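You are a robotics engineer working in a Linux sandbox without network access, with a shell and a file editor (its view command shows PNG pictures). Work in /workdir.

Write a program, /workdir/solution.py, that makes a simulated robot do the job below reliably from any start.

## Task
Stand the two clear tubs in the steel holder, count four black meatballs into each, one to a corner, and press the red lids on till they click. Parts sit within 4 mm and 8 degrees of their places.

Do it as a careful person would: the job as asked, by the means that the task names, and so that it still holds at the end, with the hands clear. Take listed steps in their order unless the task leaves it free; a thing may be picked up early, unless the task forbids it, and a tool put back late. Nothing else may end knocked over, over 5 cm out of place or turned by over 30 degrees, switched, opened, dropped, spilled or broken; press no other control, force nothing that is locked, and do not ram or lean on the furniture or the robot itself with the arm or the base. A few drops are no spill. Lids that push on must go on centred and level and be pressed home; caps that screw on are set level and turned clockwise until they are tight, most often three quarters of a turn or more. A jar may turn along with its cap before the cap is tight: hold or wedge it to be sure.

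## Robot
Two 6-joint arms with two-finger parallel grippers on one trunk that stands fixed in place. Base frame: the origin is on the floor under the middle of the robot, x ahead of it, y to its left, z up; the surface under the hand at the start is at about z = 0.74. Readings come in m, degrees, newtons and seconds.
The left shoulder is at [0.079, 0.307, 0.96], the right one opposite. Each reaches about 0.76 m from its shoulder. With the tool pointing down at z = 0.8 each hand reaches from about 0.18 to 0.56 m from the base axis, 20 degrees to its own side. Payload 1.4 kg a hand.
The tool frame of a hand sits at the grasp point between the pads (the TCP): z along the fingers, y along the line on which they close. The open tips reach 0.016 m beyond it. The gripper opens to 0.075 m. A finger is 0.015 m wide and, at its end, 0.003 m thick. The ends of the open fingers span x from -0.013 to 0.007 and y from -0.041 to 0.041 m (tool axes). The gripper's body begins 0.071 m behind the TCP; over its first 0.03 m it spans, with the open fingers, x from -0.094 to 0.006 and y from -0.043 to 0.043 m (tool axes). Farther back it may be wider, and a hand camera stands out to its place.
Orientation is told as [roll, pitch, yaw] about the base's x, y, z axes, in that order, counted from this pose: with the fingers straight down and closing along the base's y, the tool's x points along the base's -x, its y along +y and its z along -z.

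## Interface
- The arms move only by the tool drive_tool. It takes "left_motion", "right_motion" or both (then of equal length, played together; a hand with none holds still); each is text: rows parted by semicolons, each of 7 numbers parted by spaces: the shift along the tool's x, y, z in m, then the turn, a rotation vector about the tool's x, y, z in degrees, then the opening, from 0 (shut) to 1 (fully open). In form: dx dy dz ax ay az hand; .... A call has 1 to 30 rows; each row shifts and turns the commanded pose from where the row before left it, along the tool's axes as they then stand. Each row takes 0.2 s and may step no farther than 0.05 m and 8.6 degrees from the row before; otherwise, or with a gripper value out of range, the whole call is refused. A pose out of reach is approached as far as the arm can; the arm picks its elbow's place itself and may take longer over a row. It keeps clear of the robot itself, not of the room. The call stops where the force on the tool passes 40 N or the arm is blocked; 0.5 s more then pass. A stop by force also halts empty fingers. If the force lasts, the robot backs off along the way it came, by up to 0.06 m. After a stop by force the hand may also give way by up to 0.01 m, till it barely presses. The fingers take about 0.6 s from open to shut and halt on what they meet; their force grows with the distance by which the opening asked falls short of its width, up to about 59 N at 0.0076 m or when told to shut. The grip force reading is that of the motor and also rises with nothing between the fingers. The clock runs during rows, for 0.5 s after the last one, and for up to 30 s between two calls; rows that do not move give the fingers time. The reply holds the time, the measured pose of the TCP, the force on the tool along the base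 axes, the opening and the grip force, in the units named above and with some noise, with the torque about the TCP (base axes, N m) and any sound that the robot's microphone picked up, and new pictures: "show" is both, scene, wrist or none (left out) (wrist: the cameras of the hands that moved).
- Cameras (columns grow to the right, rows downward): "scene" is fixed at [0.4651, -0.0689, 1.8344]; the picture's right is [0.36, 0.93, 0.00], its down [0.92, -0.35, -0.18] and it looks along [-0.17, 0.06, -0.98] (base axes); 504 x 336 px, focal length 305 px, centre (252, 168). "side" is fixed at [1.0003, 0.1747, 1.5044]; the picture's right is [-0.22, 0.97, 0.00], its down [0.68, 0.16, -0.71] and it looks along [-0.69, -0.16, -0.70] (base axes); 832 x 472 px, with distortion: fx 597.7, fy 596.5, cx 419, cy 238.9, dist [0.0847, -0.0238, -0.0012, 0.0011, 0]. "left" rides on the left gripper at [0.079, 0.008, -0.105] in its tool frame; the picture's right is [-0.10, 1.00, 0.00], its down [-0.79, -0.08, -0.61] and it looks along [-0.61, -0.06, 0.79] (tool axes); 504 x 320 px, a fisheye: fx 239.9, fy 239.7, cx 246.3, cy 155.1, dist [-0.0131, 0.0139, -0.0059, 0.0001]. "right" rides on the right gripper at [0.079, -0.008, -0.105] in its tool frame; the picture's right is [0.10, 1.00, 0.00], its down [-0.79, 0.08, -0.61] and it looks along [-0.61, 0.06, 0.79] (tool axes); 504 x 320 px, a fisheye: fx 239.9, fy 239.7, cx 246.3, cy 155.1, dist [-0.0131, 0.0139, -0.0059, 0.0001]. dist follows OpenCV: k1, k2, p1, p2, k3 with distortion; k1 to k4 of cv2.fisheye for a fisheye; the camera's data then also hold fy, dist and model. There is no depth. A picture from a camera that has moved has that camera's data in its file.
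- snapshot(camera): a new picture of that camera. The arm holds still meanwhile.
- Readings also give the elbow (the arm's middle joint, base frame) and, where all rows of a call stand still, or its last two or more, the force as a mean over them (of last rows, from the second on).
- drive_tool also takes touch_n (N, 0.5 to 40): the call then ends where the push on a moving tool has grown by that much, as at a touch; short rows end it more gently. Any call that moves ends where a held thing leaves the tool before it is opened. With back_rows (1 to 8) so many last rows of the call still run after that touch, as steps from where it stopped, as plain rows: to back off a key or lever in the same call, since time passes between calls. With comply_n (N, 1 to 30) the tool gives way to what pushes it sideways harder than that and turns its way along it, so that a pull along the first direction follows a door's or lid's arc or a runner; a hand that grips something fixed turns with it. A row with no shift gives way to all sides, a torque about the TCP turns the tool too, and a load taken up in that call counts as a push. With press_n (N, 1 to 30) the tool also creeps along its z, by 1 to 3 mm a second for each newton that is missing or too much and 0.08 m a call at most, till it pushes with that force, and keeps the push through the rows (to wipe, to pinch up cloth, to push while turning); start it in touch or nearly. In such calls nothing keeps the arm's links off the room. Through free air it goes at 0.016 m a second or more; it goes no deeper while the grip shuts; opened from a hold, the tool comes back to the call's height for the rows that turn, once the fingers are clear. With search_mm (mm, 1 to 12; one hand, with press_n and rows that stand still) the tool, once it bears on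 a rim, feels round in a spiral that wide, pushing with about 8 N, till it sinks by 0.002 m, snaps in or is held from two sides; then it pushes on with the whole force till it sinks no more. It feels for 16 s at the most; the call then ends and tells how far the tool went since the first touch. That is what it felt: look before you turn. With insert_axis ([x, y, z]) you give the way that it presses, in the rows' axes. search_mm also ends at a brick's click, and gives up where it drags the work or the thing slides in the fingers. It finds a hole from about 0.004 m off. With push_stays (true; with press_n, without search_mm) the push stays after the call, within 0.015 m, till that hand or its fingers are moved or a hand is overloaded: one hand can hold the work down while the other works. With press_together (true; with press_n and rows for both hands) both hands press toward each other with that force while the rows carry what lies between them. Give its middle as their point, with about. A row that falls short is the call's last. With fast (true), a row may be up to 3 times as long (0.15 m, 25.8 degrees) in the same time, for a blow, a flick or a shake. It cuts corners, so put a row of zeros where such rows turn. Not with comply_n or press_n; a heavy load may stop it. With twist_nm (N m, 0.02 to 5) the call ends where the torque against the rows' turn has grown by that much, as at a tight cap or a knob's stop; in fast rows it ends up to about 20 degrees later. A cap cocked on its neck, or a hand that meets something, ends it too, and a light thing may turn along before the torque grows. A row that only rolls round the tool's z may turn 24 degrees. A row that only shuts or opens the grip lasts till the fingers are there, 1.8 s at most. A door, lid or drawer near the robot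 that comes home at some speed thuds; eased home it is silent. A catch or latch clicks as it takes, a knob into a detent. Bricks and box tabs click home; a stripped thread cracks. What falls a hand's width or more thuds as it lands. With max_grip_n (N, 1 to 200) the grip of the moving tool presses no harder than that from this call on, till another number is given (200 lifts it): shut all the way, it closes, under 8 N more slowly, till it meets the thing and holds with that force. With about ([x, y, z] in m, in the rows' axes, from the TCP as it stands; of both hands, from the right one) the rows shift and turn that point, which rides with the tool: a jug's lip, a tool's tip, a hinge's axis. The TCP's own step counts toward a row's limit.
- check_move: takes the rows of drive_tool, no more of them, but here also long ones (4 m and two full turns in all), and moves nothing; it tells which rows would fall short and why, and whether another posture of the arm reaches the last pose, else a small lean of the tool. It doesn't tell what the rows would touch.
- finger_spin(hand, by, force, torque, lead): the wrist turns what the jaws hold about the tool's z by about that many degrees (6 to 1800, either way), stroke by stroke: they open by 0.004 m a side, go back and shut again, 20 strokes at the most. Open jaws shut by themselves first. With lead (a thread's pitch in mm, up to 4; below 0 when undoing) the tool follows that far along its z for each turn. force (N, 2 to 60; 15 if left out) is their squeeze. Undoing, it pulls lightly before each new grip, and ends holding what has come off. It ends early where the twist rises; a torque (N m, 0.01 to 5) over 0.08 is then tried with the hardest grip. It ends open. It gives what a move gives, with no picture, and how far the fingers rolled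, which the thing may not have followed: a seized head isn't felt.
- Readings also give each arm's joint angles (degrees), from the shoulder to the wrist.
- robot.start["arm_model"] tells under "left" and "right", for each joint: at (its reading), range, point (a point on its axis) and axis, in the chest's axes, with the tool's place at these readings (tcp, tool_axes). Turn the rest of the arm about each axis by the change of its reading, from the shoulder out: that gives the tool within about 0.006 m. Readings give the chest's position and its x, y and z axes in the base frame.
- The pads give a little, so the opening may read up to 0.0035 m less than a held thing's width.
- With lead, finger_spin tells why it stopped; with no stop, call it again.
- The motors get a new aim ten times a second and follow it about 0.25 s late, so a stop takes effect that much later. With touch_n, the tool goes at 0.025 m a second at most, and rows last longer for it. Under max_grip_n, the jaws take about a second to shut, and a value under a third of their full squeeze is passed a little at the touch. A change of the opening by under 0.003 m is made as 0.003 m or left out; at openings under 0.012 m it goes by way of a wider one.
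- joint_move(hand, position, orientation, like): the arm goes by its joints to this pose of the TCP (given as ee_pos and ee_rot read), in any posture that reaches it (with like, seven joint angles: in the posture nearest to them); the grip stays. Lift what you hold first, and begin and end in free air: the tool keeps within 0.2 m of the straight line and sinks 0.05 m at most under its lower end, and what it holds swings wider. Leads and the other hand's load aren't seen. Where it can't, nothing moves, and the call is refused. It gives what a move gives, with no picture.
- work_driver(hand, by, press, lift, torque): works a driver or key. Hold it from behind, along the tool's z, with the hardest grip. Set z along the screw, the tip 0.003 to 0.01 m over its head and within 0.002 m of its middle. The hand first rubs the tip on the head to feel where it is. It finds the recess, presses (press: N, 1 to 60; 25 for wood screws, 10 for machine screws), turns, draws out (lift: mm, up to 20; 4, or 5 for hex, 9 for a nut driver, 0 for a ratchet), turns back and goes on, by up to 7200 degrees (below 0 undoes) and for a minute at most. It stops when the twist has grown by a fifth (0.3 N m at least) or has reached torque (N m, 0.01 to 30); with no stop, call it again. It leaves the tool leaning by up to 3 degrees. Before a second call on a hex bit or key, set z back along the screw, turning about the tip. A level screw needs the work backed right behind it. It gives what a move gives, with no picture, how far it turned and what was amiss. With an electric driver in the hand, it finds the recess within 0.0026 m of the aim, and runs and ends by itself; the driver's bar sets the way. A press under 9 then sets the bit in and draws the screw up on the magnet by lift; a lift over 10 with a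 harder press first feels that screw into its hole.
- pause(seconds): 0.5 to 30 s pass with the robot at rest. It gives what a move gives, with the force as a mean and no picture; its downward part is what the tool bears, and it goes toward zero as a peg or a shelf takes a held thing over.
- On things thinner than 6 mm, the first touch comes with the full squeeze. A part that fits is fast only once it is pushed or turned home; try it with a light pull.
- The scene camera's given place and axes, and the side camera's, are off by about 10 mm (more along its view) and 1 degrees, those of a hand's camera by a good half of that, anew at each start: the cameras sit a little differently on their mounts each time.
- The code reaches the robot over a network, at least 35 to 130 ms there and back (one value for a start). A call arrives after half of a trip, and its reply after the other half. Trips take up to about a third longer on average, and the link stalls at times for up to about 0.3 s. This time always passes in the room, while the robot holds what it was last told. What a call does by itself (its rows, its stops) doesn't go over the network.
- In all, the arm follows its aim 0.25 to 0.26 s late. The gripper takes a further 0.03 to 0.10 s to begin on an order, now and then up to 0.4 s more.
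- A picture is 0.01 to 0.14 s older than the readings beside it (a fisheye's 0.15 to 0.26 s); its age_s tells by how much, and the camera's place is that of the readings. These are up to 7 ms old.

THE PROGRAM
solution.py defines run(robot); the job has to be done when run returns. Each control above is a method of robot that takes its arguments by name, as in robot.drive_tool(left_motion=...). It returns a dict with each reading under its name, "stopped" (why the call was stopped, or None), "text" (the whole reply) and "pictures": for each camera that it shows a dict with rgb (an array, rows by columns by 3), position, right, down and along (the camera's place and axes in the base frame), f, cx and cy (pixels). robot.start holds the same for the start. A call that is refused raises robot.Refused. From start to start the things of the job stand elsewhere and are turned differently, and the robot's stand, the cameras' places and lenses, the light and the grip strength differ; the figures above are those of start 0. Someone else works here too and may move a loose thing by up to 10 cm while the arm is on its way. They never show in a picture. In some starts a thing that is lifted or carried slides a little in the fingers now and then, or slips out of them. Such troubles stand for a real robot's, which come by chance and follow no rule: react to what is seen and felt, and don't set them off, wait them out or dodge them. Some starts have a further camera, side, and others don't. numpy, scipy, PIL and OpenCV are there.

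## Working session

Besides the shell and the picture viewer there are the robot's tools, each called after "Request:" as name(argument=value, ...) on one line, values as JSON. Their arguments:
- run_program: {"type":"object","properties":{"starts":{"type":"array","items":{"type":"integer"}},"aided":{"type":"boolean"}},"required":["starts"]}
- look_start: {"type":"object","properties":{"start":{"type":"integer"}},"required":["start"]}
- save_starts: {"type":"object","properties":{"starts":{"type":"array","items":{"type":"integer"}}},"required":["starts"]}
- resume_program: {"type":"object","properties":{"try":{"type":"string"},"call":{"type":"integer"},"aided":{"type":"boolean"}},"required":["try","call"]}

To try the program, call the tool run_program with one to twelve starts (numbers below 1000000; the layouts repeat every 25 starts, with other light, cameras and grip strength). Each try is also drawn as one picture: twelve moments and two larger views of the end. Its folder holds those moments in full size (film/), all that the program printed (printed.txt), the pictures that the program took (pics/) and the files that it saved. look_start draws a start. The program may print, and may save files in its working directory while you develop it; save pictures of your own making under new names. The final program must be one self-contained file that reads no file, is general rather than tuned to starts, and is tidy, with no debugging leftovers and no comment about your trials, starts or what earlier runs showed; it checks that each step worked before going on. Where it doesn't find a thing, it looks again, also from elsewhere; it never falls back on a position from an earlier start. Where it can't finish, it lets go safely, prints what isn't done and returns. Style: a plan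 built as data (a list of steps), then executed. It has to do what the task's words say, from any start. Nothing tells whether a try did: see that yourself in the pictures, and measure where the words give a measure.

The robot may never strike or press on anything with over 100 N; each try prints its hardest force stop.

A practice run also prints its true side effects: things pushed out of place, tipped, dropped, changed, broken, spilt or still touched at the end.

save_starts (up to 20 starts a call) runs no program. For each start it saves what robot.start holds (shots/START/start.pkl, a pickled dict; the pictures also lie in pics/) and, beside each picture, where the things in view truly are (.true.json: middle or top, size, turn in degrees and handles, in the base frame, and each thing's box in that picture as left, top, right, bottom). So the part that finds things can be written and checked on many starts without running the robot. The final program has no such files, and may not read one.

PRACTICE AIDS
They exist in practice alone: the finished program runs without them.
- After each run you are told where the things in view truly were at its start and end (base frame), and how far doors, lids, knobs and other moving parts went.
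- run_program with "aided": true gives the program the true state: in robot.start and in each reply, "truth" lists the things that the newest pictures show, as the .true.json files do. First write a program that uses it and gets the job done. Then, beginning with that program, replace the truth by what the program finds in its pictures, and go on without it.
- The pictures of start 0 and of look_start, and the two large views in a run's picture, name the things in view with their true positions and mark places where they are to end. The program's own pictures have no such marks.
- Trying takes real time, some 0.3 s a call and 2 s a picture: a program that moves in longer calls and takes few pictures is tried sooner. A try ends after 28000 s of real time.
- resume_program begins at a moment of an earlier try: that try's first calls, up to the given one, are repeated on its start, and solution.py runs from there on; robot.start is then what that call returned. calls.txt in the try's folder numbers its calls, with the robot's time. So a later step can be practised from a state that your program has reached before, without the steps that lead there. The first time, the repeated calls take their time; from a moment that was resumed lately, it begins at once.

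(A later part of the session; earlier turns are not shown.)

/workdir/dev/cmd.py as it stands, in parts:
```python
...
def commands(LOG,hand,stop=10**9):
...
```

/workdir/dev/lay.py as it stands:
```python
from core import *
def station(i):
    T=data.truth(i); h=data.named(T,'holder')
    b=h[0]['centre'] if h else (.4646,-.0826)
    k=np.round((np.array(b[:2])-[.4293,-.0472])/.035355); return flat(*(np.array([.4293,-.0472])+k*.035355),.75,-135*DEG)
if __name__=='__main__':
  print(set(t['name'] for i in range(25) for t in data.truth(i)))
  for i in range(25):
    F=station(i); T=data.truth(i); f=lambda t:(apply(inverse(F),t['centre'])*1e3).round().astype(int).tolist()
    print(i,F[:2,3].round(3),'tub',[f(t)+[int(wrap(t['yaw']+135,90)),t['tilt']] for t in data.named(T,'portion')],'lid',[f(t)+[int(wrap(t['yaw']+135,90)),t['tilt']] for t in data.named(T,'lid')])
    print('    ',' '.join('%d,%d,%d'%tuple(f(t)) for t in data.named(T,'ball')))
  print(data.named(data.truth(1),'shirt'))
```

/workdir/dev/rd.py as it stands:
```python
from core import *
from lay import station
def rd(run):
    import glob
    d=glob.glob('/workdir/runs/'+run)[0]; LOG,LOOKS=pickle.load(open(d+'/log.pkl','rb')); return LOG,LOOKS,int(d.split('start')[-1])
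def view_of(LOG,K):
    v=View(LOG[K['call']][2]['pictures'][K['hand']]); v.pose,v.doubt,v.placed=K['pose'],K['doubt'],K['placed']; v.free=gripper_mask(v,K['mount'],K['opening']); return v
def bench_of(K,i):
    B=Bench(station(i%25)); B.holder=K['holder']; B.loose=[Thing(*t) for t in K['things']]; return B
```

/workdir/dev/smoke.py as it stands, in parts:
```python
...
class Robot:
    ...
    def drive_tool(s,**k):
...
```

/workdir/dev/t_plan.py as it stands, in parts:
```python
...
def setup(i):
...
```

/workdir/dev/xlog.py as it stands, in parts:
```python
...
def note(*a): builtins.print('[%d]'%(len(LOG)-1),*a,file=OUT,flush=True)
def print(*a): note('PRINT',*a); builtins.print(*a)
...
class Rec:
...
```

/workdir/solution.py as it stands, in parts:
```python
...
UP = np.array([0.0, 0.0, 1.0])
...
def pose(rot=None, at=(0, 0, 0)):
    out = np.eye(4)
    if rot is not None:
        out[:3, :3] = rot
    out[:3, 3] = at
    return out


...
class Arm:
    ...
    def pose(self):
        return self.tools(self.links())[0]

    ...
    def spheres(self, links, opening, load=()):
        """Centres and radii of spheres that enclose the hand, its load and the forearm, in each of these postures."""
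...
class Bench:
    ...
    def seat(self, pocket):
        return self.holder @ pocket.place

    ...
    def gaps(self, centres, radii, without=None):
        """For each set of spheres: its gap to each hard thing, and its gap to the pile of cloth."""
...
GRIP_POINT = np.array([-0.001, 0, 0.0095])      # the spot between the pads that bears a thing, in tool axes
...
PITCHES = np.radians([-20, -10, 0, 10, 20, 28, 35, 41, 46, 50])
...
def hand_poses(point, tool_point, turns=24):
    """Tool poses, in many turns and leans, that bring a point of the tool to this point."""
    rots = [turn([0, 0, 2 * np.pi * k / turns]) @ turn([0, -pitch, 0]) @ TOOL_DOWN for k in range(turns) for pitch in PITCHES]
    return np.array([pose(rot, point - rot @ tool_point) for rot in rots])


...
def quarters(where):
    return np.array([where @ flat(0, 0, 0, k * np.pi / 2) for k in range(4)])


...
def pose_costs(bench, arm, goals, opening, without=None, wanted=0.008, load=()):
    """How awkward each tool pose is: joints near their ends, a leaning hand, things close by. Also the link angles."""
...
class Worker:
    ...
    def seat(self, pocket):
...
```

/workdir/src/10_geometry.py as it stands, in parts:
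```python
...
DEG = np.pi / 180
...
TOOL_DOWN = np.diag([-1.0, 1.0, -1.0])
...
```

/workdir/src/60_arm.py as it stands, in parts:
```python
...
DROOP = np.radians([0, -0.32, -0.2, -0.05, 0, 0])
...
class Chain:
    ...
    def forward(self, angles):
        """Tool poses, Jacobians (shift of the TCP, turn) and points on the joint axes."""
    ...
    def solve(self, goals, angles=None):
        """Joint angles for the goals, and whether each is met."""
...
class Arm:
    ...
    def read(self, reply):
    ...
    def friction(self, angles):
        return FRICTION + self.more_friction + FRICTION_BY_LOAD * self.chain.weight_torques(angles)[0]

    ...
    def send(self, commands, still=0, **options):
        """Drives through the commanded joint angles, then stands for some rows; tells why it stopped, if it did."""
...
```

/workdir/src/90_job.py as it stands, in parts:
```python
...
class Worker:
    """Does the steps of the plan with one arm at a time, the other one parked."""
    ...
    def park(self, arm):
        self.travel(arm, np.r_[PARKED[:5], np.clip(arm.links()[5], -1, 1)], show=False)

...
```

```bash
cd /workdir; grep -n "tub 2 in the holder cpu" runs/010_start101/notes.txt; awk '/===== stand tub 2/{f=1} f' runs/010_start101/notes.txt | head -42 | cut -c1-210; echo; head -42 runs/010_start113/notes.txt | cut -c1-210
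```

```text
43:[24] ===== stand tub 2 in the holder cpu 30
[24] ===== stand tub 2 in the holder cpu 30
[24] grasp left tub [-132, -141, 0] cost 6.7 open 75 lean 0 yaw -96
[25]   travel 1 [477, 192, 274] [-0.2  0.3  0.3 -0.3 -1.4 -0. ]
[26]   travel 1 [34, -58, 189] [-0.5 -0.2  0.5 -0.1 -0.1  1.2]
[26] look l 0.82/146 local [-0.3  0.1 -0.5  0.   0.1 -0. ] 
[27]   fingers 30.0 -> 30.1 0.1N
[28]   fingers 75.0 -> 74.5 0.0N
[28] mount True
[28] look l 0.83/144 local [ 1.7  1.5 -3.   0.   0.1  0.1] 
[29]   travel 1 [-15, -51, 162] [-0.  -0.   0.4  0.2  0.2  0.2]
[29] look l 0.85/158 local [ 1.1 -2.  -1.4 -0.3 -0.   0.2] 
[30]   travel 1 [23, -21, 135] [ 0.4 -0.1  0.4  0.   0.1  0.3]
[30] look l 0.77/152 local [-2.4 -0.7 -2.1 -0.2  0.1  0.2] 
[30] grasp left tub [-132, -141, 0] cost 4.7 open 75 lean 0 yaw 174
[31]   travel 1 [-131, -144, 84] [-0.  -0.1 -0.3 -0.   0.1  0.1]
[31] look l 0.83/69 local [ 0.7 -1.2  0.1 -0.2 -0.2 -0.1] 
[31]   shown ['tub 1.70 err [-1.7 -0.7 -0.3] yaw 0.2 tilt 12.8/15']
[31] grasp left tub [-133, -141, -1] cost 4.8 open 75 lean 12 yaw 173
[32]   travel 1 [-153, -143, 84] [-0.1  0.4 -0.4  0.7 -0.1 -0.3]
[32] look l 0.84/86 local [ 0.6 -0.4 -0.3 -0.2 -0.2  0. ] 
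[32]   shown ['tub 1.67 err [-1.  -0.8  1.5] yaw -1.2 tilt 16.0/15']
[32] grasp left tub [-131, -142, 1] cost 4.6 open 75 lean 15 yaw 172
[33]   glide [-0.1 -2.6 -1.6 -0.4 -0.2  0.2] F [ 2.1 -2.2  1.8]
[33] look l 0.84/67 local [ 0.2 -0.3  0.5 -0.2 -0.2 -0. ] 
[33]   shown ['tub 1.70 err [-0.8 -0.7  1.1] yaw -0.8 tilt 16.0/15']
[35]   trim 2 True [ 0.4 -0.9 -2.4  0.6 -0.1  0.4]
[36]   glide [ 2.2  1.2 -0.4  0.2  0.  -0.4] F [-0.8 -0.4  0.4]
[38]   trim 2 True [ 0.1  0.   0.5 -0.4  0.8  0. ]
[39]   fingers 0.0 -> 65.5 9.4N
[39] look l 0.81/58 local [ 0.2 -0.4  0.8 -0.1  0.2  0.2] held err [-1.4 -0.6  1.1] yaw -1.0 tilt 16.1/15 in [-0.3  0.4 30.7]
[40]   glide [-0.2 -2.1 -1.2 -0.4 -0.1  0.1] F [ 0.4 -0.7 -1.3]
[42]    >> None ["left hand out of reach, approached as far as the arm can: row 2 (row 2: the arm would meet the robot's body; short by 0.007 m and 3.0 degrees)"]
[43]    >> None ['left hand out of reach, approached as far as the arm can: row 3 (row 3: joint 4 at its end (1 is at the shoulder); short by 0.015 m and 1.0 degrees)']
[44]   travel 4 [77, -368, 162] [  5.5  51.2 -92.6  -3.1  14.3  40.6]
[44] look l UNPLACED local [0. 0. 0. 0. 0. 0.] held err [4.3 2.9 3.5] yaw -8.3 tilt 29.5/30 in [-9.7 -1.3 32. ]
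[44] PRINT stand tub 2 in the holder: the holder is not where it was seen
[45]    >> None ['left hand out of reach, approached as far as the arm can: row 2 (row 2: joint 4 at its end (1 is at the shoulder); short by 0.043 m and 2.0 degrees)']
[45]   travel 1 [44, -345, 168] [-75.7 -16.5 -22.7  -0.6  11.7   4.4]
[47] stock ['tub[107, -196]0.65', 'lid[163, -82]0.99', 'lid[163, 48]0.91', 'ball[-41, 227]0.99', 'ball[-134, 220]0.99', 'ball[16, 108]0.98', 'ball[14, 155]0.98', 'ball[62, 154]0.97', 'ball[66, 108]0.97', 'ball[
[48]    >> None ['left hand out of reach, approached as far as the arm can: row 1 (row 1: joint 4 at its end (1 is at the shoulder); short by 0.031 m and 8.0 degrees)']
[49]    >> None ["left hand out of reach, approached as far as the arm can: row 12 (row 12: the arm would meet the robot's body; short by 0.007 m and 2.0 degrees)"]
[50]    >> None ['left hand out of reach, approached as far as the arm can: row 3 (row 3: joint 4 at its end (1 is at the shoulder); short by 0.006 m and 2.0 degrees)']

[0] ===== find the things cpu 1
[1]   travel 1 [246, -467, 1022] [-0.2  0.3 -0.1 -0.  -0.4  0.4]
[2]   travel 1 [241, 462, 1014] [-0.2  0.2 -2.2 -0.1 -0.4 -0.5]
[6] stock ['tub[-59, -122]1.01', 'tub[47, -108]0.95', 'lid[163, -82]0.98', 'lid[158, 138]0.98', 'ball[-163, -8]0.98', 'ball[-158, -102]0.98', 'ball[63, 118]0.96', 'ball[-13, 165]0.92', 'ball[139, -9]0.89', 'bal
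[6] ===== stand tub 1 in the holder cpu 18
[6] grasp right tub [-59, -122, 0] cost 11.6 open 75 lean 27 yaw -90
[7]   travel 1 [76, -38, 180] [-0.3 -0.4  1.3 -0.6  0.2 -0.1]
[7] look r 0.84/126 local [ 0.2  0.2 -0.1  0.1 -0.1  0. ] 
[8]   fingers 30.0 -> 30.4 0.0N
[9]   fingers 75.0 -> 74.9 0.1N
[9] mount True
[9] look r 0.84/126 local [ 2.7 -0.8 -4.2 -0.   0.   0.1] 
[10]   travel 1 [53, 46, 145] [ 0.1  0.1  0.6  0.1 -0.4  0. ]
[10] look r 0.83/161 local [-0.2  1.4 -1.2 -0.2  0.1 -0.2] 
[11]   travel 1 [8, -67, 129] [ 0.2  0.4 -0.4  0.4  0.2  0.2]
[11] look r 0.87/123 local [-0.4  1.5 -1.1  0.2 -0.1  0.2] 
[11] grasp right tub [-59, -122, 0] cost 8.4 open 75 lean 27 yaw -90
[12]   travel 1 [-57, -122, 89] [-0.   0.3  0.   0.5 -0.3  0.1]
[12] look r 0.83/97 local [ 0.4 -1.4 -1.  -0.   0.3  0.1] 
[12]   shown ['ball[-158, -102]', 'ball[-127, -41]', 'tub 1.67 err [-0.6 -0.8 -0.2] yaw -0.1 tilt 0.9/0']
[12] grasp right tub [-61, -123, 0] cost 8.0 open 75 lean 28 yaw -90
[13]   glide [-0.3 -1.1 -0.5 -0.2  0.  -0. ] F [-0.8 -0.5  0.4]
[13] look r 0.87/129 local [ 0.2 -0.6 -0.7  0.   0.2  0.2] 
[13]   shown ['tub 1.66 err [-0.5 -1.2 -0.3] yaw 0.3 tilt 0.8/0']
[15]   trim 2 True [ 0.2 -1.2  0.6 -0.1 -0.2  0.2]
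[16]   glide [-2.2 -1.4 -0.9 -0.1  0.1  0.1] F [0.5 0.1 1.4]
[17]   trim 1 True [-1.4 -0.6 -1.4  0.1 -0.1 -0.1]
[18]   fingers 0.0 -> 65.4 8.9N
[18] look r 0.84/134 local [ 0.7 -0.7 -1.   0.1  0.1  0.2] held err [-2.1 -2.6 -0.8] yaw -0.4 tilt 0.8/0 in [10.4  0.1 30.1]
[19]   glide [ 1.   1.  -3.6  0.5 -0.5 -0.2] F [ 1.   0.4 -1.8]
[20]   travel 1 [-43, 13, 73] [ 0.5  0.4 -0.6  0.5  0.2  0.1]
[20] look r 0.79/159 local [0.1 1.5 1.3 0.3 0.2 0.2] held err [-2.5  0.4  0.9] yaw 0.0 tilt 1.2/1 in [10.1  0.1 29.8]
[21]   glide [1.  0.4 2.2 0.4 0.1 0.1] F [ 4.  -0.6  0.3]
[21] look r 0.74/169 local [-1.4 -0.6  0.6 -0.   0.4  0.1] held err [-3.4 -0.6 -1. ] yaw -0.2 tilt 0.3/2 in [10.1  0.3 30.1]
[27]    >> None ['right hand out of reach, approached as far as the arm can: row 1 (row 1: the arm is stretched; short by 0.011 m and 1.0 degrees)']
[28]   trim 7 False [ 4.9 -1.1 -3.9 -0.9 -1.3 -0.3]
[29] look r 0.74/170 local [-1.8 -0.7  1.5  0.4  0.3 -0. ] held err [-1.5 -0.1 -0. ] yaw 0.7 tilt 1.3/1 in [10.1  0.3 30.2]
[36]   trim 7 False [-0.1  0.2 -9.8 -0.4 -1.2  0.3]
[37] look r 0.78/169 local [0.8 0.2 0.2 0.3 0.5 0.1] held err [-1.1 -0.1  0.5] yaw 0.9 tilt 2.8/1 in [ 9.6  0.5 30.2]
[41]    >> None ['right hand out of reach, approached as far as the arm can: row 1 (row 1: the arm is stretched; short by 0.008 m and 1.0 degrees)']
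[44]   trim 7 False [  7.9  -2.2 -13.1  -0.7  -3.6   0.3]
[45] look r 0.78/164 local [-0.1 -0.3  1.1  0.3  0.5 -0. ] held err [-0.7  0.   0.9] yaw -0.6 tilt 6.0/4 in [ 8.9  0.2 30.4]
```

```bash
cd /workdir/dev; export OMP_NUM_THREADS=1; python - <<'E'
from cmd import *
E
cp cmd.py cmdx.py; python - <<'E'
from cmdx import *
LOG,LOOKS,i=rd('010*113'); A,O=commands(LOG,'right',50); A.chain.low[2]=14*DEG
np.set_printoptions(precision=1)
for c,T,q,fk in O:
    if c<5: continue
    s,ok=A.chain.solve(T[None],q); print(c,np.degrees(q).round(),'lag',(s[0]-q-DROOP)/DEG,ok[0],'fk %.1f'%(fk*1e3),'cart',(T[:3,3]-A.chain.forward(q)[0][0][:3,3])*1e3,'short' if 'short' in LOG[c][2]['text'] else '')
print(A.friction(q)/DEG); print([k for k in LOG[27][2]])
LOG,LOOKS,i=rd('010*101')
for c in range(39,46): print(c,LOG[c][2]['left_joint angles'],len(LOG[c][1]['left_motion'].split(';')))
E
```

```text
7 [33. 35. 70. 54. 91.  2.] lag [ 0.   1.1 -0.  -1.7  1.1 -1. ] True fk 0.2 cart [ 8.7  1.2 -3.5] 
8 [33. 35. 70. 54. 91.  2.] lag [ 0.   1.1  0.  -1.4  0.9 -0.8] True fk 0.4 cart [ 6.9  1.1 -4. ] 
9 [33. 35. 70. 54. 91.  2.] lag [-0.1  1.1  0.1 -1.4  0.8 -0.8] True fk 0.2 cart [ 7.1  0.5 -4. ] 
10 [ 22.  53.  48.  65.  66. -65.] lag [-0.4  1.8 -0.7  1.3 -1.2 -0.9] True fk 0.6 cart [-2.4 -1.6 -8.2] 
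11 [  50.   61.   41.   72.  111. -101.] lag [ 0.4  1.9 -1.   1.3  1.2 -0.7] True fk 0.5 cart [-1.6 -0.6 -6.4] 
12 [45. 67. 35. 46. 91.  1.] lag [-0.4  2.1 -1.  -0.7 -1.1  0.9] True fk 0.3 cart [  2.9   2.2 -10.3] 
13 [45. 68. 41. 40. 91.  1.] lag [-0.3  1.9  1.1 -1.2 -1.3 -0.7] True fk 0.4 cart [ -1.8  -2.4 -19.1] 
14 [45. 68. 42. 40. 91.  1.] lag [-0.3  1.3 -0.3 -0.4 -1.3 -0.6] True fk 0.3 cart [ 0.5  1.1 -6.6] 
15 [45. 68. 41. 39. 91.  1.] lag [-0.3  1.4 -1.1 -0.3 -1.5 -0.6] True fk 0.2 cart [ 2.5  3.3 -3.2] 
16 [45. 69. 44. 36. 91.  1.] lag [ 0.3  2.6 -0.2 -0.7 -1.3 -0.5] True fk 0.3 cart [ -6.4   3.4 -19.7] 
17 [45. 69. 44. 36. 91.  0.] lag [ 0.2  1.6 -0.3 -1.2 -1.4 -0.5] True fk 0.2 cart [-1.7  6.1 -8.4] 
18 [45. 69. 44. 35. 91.  0.] lag [ 0.2  1.6 -0.3 -0.6 -1.1 -0.5] True fk 0.3 cart [-2.4  4.1 -8.8] 
19 [45. 66. 40. 42. 91.  1.] lag [ 0.3 -1.4 -1.8  1.8  1.4  0.8] True fk 0.4 cart [ 3.5  3.8 27.2] 
20 [ 31.  72.  28.  50.  84. -12.] lag [ 0.1  3.3 -3.5  2.7 -1.1 -0.7] True fk 0.3 cart [ -5.3   1.1 -12.4] 
21 [ 32.  78.  22.  52.  85. -11.] lag [ 0.3  1.3 -0.1  0.8  1.2  0.6] True fk 0.5 cart [-4.4 -2.1 -9.6] 
22 [ 32.  79.  17.  54.  85. -12.] lag [ 0.3  0.6 -0.7  0.   1.1 -0.9] True fk 0.5 cart [2.7 0.2 1.8] 
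23 [ 32.  79.  18.  56.  85. -12.] lag [ 0.2  2.4 -4.2  3.5  0.9 -0.7] False fk 0.2 cart [-1.1 -1.5  3.1] 
24 [ 32.  82.  12.  56.  85. -12.] lag [ 0.2 -1.4  2.2 -1.2  0.7  0.9] False fk 0.2 cart [ 5.9  5.2 15.8] 
25 [ 32.  80.  16.  54.  85. -12.] lag [ 0.2  3.6 -1.9  3.1  0.8  0.7] False fk 0.4 cart [-0.6  0.3 -7.3] 
26 [ 32.  81.  14.  55.  85. -12.] lag [0.2 1.6 0.3 2.3 0.8 0.7] False fk 0.3 cart [0.1 1.  1.5] 
27 [ 32.  81.  14.  55.  85. -12.] lag [0.2 0.6 0.3 2.7 0.7 0.7] False fk 0.4 cart [ 0.3  1.1 10.7] short
28 [ 32.  80.  16.  54.  85. -12.] lag [ 0.2  1.  -2.   3.5  0.7  0.7] False fk 0.5 cart [ 3.   2.6 18.5] 
29 [ 32.  80.  16.  54.  85. -12.] lag [ 0.2  1.  -2.   3.5  0.7  0.7] False fk 0.7 cart [ 3.2  2.7 18.8] 
30 [ 32.  76.  22.  49.  85. -11.] lag [ 0.2  3.2 -7.5  5.4  1.1  0.9] False fk 0.7 cart [ 7.1  4.3 24.1] 
31 [ 32.  76.  24.  46.  85. -11.] lag [ 0.2  3.6 -9.5  6.2  0.8  0.5] False fk 0.6 cart [ 7.8  5.  28.1] 
32 [ 32.  78.  15.  53.  85. -12.] lag [ 0.2  1.1 -1.2  4.6  0.8 -0.6] False fk 0.9 cart [-0.4 -0.9 15. ] 
33 [ 32.  75.  20.  49.  85. -12.] lag [ 0.2  3.3 -5.7  6.   0.8 -0.5] False fk 0.8 cart [ 4.8  2.2 20.8] 
34 [ 32.  75.  25.  50.  85. -12.] lag [  0.2   3.6 -10.5   6.3   0.7  -0.5] False fk 0.1 cart [ 8.8  4.5 28.8] 
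35 [ 32.  75.  24.  50.  86. -11.] lag [ 0.2  4.3 -9.9  5.6  1.   0.8] False fk 0.1 cart [ 6.7  3.4 17.8] 
36 [ 32.  75.  24.  50.  85. -11.] lag [ 0.1  5.4 -9.9  6.2  0.8  0.5] False fk 0.4 cart [4.7 2.5 8.4] 
37 [ 32.  75.  24.  50.  85. -11.] lag [ 0.1  5.4 -9.9  6.2  0.8  0.5] False fk 0.3 cart [4.5 2.4 8.4] 
38 [ 32.  78.  20.  54.  85. -12.] lag [ 0.1  3.7 -5.5  5.3  0.8 -0.5] False fk 0.1 cart [-2.5 -3.1  0.1] 
39 [ 32.  80.  14.  53.  86. -11.] lag [ 0.2  0.  -0.3  2.5  0.7  0.9] False fk 0.5 cart [ 6.8  4.9 27.2] 
40 [ 32.  77.  20.  56.  85. -11.] lag [ 0.2  3.8 -5.8  6.9  0.8  0.6] False fk 0.4 cart [ 1.9  1.  14.6] 
41 [ 32.  77.  20.  56.  85. -11.] lag [ 0.1  4.  -5.6  1.4  0.8 -1.3] False fk 0.7 cart [19.7 10.  17.3] short
42 [ 32.  78.  20.  56.  85. -11.] lag [ 0.1  3.9 -6.1  0.9  0.6 -1.6] False fk 0.9 cart [22.4 11.5 20.3] 
43 [ 32.  75.  20.  53.  86. -11.] lag [ 0.1  5.  -6.3  0.1  0.9 -1.3] False fk 0.3 cart [23.4 12.  14.4] 
44 [ 32.  77.  19.  51.  86. -11.] lag [ 0.1  6.3 -5.2  2.6  0.8 -1.4] False fk 0.7 cart [15.5  7.1 -1.1] 
45 [ 32.  77.  19.  51.  86. -11.] lag [ 0.1  6.3 -5.1  2.5  0.7 -1.4] False fk 0.7 cart [15.5  7.1 -1.1] 
46 [ 32.  78.  22.  52.  85. -11.] lag [ 0.1  6.3 -7.5  5.6 -1.  -1.9] False fk 0.6 cart [12.2 10.8 11.1] 
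47 [ 32.  78.  19.  53.  85. -11.] lag [ 0.1  5.4 -4.4  3.1 -0.8 -2.1] False fk 0.6 cart [13.2 10.5  6.3] 
48 [ 32.  77.  19.  53.  85. -12.] lag [ 0.1  5.8 -4.7  1.2 -0.9 -2. ] False fk 0.8 cart [19.4 14.6  7.2] 
49 [ 32.  78.  19.  52.  85. -12.] lag [ 0.1  6.9 -4.7  1.4 -0.8 -1.6] False fk 0.4 cart [20.  15.5  1. ] 
50 [ 32.  78.  17.  53.  85. -12.] lag [ 0.1  6.8 -3.3  4.  -0.8 -1.6] False fk 0.7 cart [11.3  9.5 -5.6] 
[0.3 2.  1.2 1.1 0.9 0.8]
['stopped', 'text', 'clock', 'left_ee_pos', 'left_ee_rot', 'left_wrist_force', 'left_wrist_torque', 'left_gripper_width', 'left_grasp_force', 'left_joint angles', 'left_elbow', 'right_ee_pos', 'right_ee_rot', 'right_wrist_force', 'right_wrist_torque', 'right_gripper_width', 'right_grasp_force', 'right_joint angles', 'right_elbow', 'right hand out of reach, approached as far as the arm can', "right joints allow a turn about the tool's z of", 'chest position', 'chest axes', 'truth', 'pictures']
39 [18.8, 54.4, 0.0, 73.1, 60.4, 73.6, -33.9] 2
40 [18.0, 52.5, 0.0, 68.1, 67.8, 75.1, -35.2] 5
41 [33.9, 22.4, 0.0, 122.5, 86.3, 84.4, 40.1] 30
42 [34.3, 21.0, 0.0, 124.7, 86.2, 84.7, 43.1] 30
43 [36.3, 21.1, 0.0, 121.1, 86.3, 83.0, 44.6] 30
44 [38.3, 21.4, 0.0, 120.9, 84.2, 76.3, 47.7] 4
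45 [30.3, 21.5, 0.0, 115.3, 85.9, 77.9, 42.9] 24
```

```bash
cd /workdir; rm dev/cmd.py; grep -l joint_move dev/*.py runs/*/solution.py runs/*/calls.txt; grep -h joint_move runs/*/calls.txt | head -5 | cut -c1-250; cd dev; export OMP_NUM_THREADS=1; python - <<'E'
from t_plan import *
from rd import rd
LOG,LOOKS,i=rd('010*113'); r=LOG[27][2]
print({k:v for k,v in r.items() if 'allow' in k or 'reach' in k})
W,B=setup(13); th=[t for t in B.loose if t.kind=='tub']; th.sort(key=lambda t:t.pose[0,3]); t=th[0]
holds=hand_poses(.0215*UP,GRIP_POINT,4)
for arm in W.arms:
  for e,end in enumerate(quarters(B.seat(B.pockets[0]))[:1]):
    c,l=pose_costs(B,arm,end@holds,.075,t); hard,soft=B.gaps(*arm.spheres(l,.075),t)
    for k in np.flatnonzero(np.isfinite(c)): print(arm.hand,k//10,round(PITCHES[k%10]/DEG),'%.1f'%c[k],np.degrees(l[k]).round(),np.sort(hard[k])[:3]*1e3,hard[k].argsort()[:3])
E
```

```text
{'right hand out of reach, approached as far as the arm can': 'row 1 (row 1: the arm is stretched; short by 0.011 m and 1.0 degrees)', "right joints allow a turn about the tool's z of": [130.0, -110.0]}
right 2 28 7.9 [ 31.  76.  29.  48.  83. -13.] [ 2.54  2.54 12.87] [17 19 15]
right 2 35 6.0 [ 30.  64.  55.  27.  81. -12.] [ 2.29  2.29 12.61] [17 19 15]
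right 2 41 7.0 [ 29.  59.  68.  13.  80. -12.] [ 2.16  2.16 12.48] [17 19 15]
right 2 46 7.7 [ 29.  56.  77.   2.  79. -11.] [ 2.12  2.12 11.34] [17 19 20]
right 2 50 10.4 [ 29.  55.  83.  -6.  78. -11.] [2.12 2.12 2.27] [17 19 20]
left 1 28 5.0 [ 27.  67.  46.  40.  82. -16.] [ 2.54  2.54 12.87] [18 16 15]
left 1 35 6.0 [ 27.  59.  64.  23.  80. -15.] [ 2.29  2.29 12.61] [18 16 15]
left 1 41 7.0 [ 26.  55.  75.  10.  78. -14.] [ 2.16  2.16 12.48] [18 16 15]
left 1 46 7.7 [ 26.  53.  83.  -0.  76. -14.] [ 2.12  2.12 12.43] [18 16 15]
left 1 50 8.3 [ 25.  52.  88.  -8.  75. -13.] [ 2.12  2.12 12.44] [18 16 15]
```

```bash
cd /workdir; cat > dev/x5.py <<'E'


def run(robot):
    global R
    R=Rec(robot)
    try:
        W=Worker(R); a=W.arms[0]; W.park(a)
        def jm(q):
            T=a.chain.forward(q)[0][0]; rpy=Rotation.from_matrix(T[:3,:3]@TOOL_DOWN.T).as_euler('xyz',degrees=True)
            t=a.reply['clock']; a.read(R.joint_move(hand='right',position=T[:3,3].tolist(),orientation=rpy.tolist(),like=np.insert(np.degrees(q),2,0).tolist())); a.command=q
            note('jm',(q-a.angles-DROOP)/DEG,a.force,'dt %.1f'%(a.reply['clock']-t))
        def dr(q):
            a.send(np.linspace(a.command,q,5)[1:],1); note('dr',(q-a.angles-DROOP)/DEG,a.force)
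        q0=np.radians([-20,30,70,60,90,0.])
        jm(q0); dr(q0); jm(q0)
        for s in(1,-1,1,-1): dr(q0+s*5*DEG)
        jm(q0-5*DEG); jm(q0); dr(q0+5*DEG); jm(q0); jm(q0-1*DEG)
        q1=np.radians([-20,45,30,70,90,0.]); jm(q1)
        note(R.drive_tool(right_motion='-0.04 0 0 0 0 0 1; -0.04 0 0 0 0 0 1')['right_joint angles'])
        note(R.drive_tool(right_motion='0.04 0 0 0 0 0 1; 0.04 0 0 0 0 0 1')['right_joint angles'])
        jm(q1); jm(q0); note(a.friction(q0)/DEG)
    except Exception: note(traceback.format_exc())
E
dev/mk dev/xlog.py dev/x5.py
```

```text
(no output)
```

Request:
run_program(starts=[100], aided=true)

```text
start 100: the program ran to its end; ended at 24 s after 18 calls; force stops 0; side effects: none; picture: runs/011_start100/film.png
truly, at the start (base frame, m): portion tub middle [0.395, 0.074, 0.767], turned 51.0 degrees; boiled meatball middle [0.646, -0.038, 0.752], turned 147.0 degrees; boiled meatball middle [0.471, -0.305, 0.763], turned -178.0 degrees; boiled meatball middle [0.646, -0.227, 0.752], turned 27.0 degrees; boiled meatball middle [0.494, -0.205, 0.764], turned -42.0 degrees; portion tub middle [0.343, -0.032, 0.767], turned -135.0 degrees; boiled meatball middle [0.578, -0.143, 0.764], turned 3.0 degrees; boiled meatball middle [0.534, 0.025, 0.763], turned -45.0 degrees; boiled meatball middle [0.564, -0.204, 0.764], turned -167.0 degrees; boiled meatball middle [0.529, -0.237, 0.764], turned -33.0 degrees; tub lid middle [0.292, -0.139, 0.762], turned -135.0 degrees; tub lid middle [0.346, -0.232, 0.762], turned -113.0 degrees; grey work board middle [0.442, -0.117, 0.753], turned -135.0 degrees; tub holder middle [0.465, -0.083, 0.759], turned -135.0 degrees
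truly, at the end (base frame, m): portion tub middle [0.395, 0.074, 0.767], turned 51.0 degrees; boiled meatball middle [0.646, -0.038, 0.752], turned 147.0 degrees; boiled meatball middle [0.471, -0.305, 0.763], turned -178.0 degrees; boiled meatball middle [0.646, -0.227, 0.752], turned 27.0 degrees; boiled meatball middle [0.494, -0.205, 0.764], turned -42.0 degrees; portion tub middle [0.343, -0.032, 0.767], turned -135.0 degrees; boiled meatball middle [0.578, -0.143, 0.764], turned 3.0 degrees; boiled meatball middle [0.534, 0.025, 0.763], turned -45.0 degrees; boiled meatball middle [0.564, -0.204, 0.764], turned -167.0 degrees; boiled meatball middle [0.529, -0.237, 0.764], turned -33.0 degrees; tub lid middle [0.292, -0.139, 0.762], turned -135.0 degrees; tub lid middle [0.346, -0.232, 0.762], turned -113.0 degrees; grey work board middle [0.442, -0.117, 0.753], turned -135.0 degrees; tub holder middle [0.465, -0.083, 0.759], turned -135.0 degrees
```

```bash
cd /workdir; cat runs/011*/notes.txt | cut -c1-260
```

```text
[1]   travel 1 [244, -469, 1022] [-0.3  0.4 -0.1  0.3 -0.2  0.2]
[2] jm [-0.5  0.9 -1.6 -2.2  0.2 -1.9] [-3.4  1.9 -1.8] dt 1.0
[3] dr [-0.4  0.9 -1.2 -1.3  0.2 -0.8] [-2.6  1.8 -1. ]
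[4] jm [-0.4  0.8 -1.1 -1.4  0.2 -0.8] [-2.   1.2 -0.9] dt 0.8
[5] dr [0.6 1.5 1.1 1.5 1.1 0.8] [0.7 0.3 0.8]
[6] dr [-0.3 -0.7 -0.8 -1.6 -1.3 -0.6] [-1.   0.5 -1.3]
[7] dr [0.4 1.3 1.2 1.4 0.8 0.6] [-0.3 -0.3  1.1]
[8] dr [-0.  -1.  -0.7 -1.3 -0.9 -0.7] [ 0.5  0.  -0.8]
[9] jm [-0.1 -1.  -0.7 -1.3 -0.7 -0.6] [ 1.8 -0.8 -0.8] dt 0.8
[10] jm [0.2 1.6 0.7 2.2 1.7 1.3] [ 0.5 -0.2 -0.5] dt 0.8
[11] dr [0.4 1.6 1.  1.3 0.8 0.8] [-0.3 -0.1  1.6]
[12] jm [-0.2 -1.9 -0.8 -2.  -1.8 -1.4] [-0.2 -1.1 -1.7] dt 0.8
[13] jm [-0.6 -1.6 -1.2 -1.5 -1.1 -0.7] [ 0.2  1.2 -1.9] dt 0.8
[14] jm [ 0.1  2.3 -2.   2.7 -0.1  0.3] [-5.5  1.6 -3.1] dt 1.2
[15]    >> None ["right hand out of reach, approached as far as the arm can: row 1 (row 1: the arm can't take that pose from this posture; short by 0.035 m and 0.0 degrees)"]
[15] [-20.1, 49.3, 0.0, 20.1, 73.8, 90.1, -0.3]
[16] [-20.2, 22.4, 0.0, 76.7, 49.5, 90.1, -0.4]
[17] jm [ 0.1  1.9 -1.7  2.9 -0.1  0.3] [-5.1  1.9 -3.4] dt 3.1
[18] jm [ 0.1 -1.7  1.4 -2.6 -0.1  0.3] [ 3.5 -0.8  1.7] dt 1.2
[18] [0.3 1.6 1.1 1.1 0.9 0.8]
```

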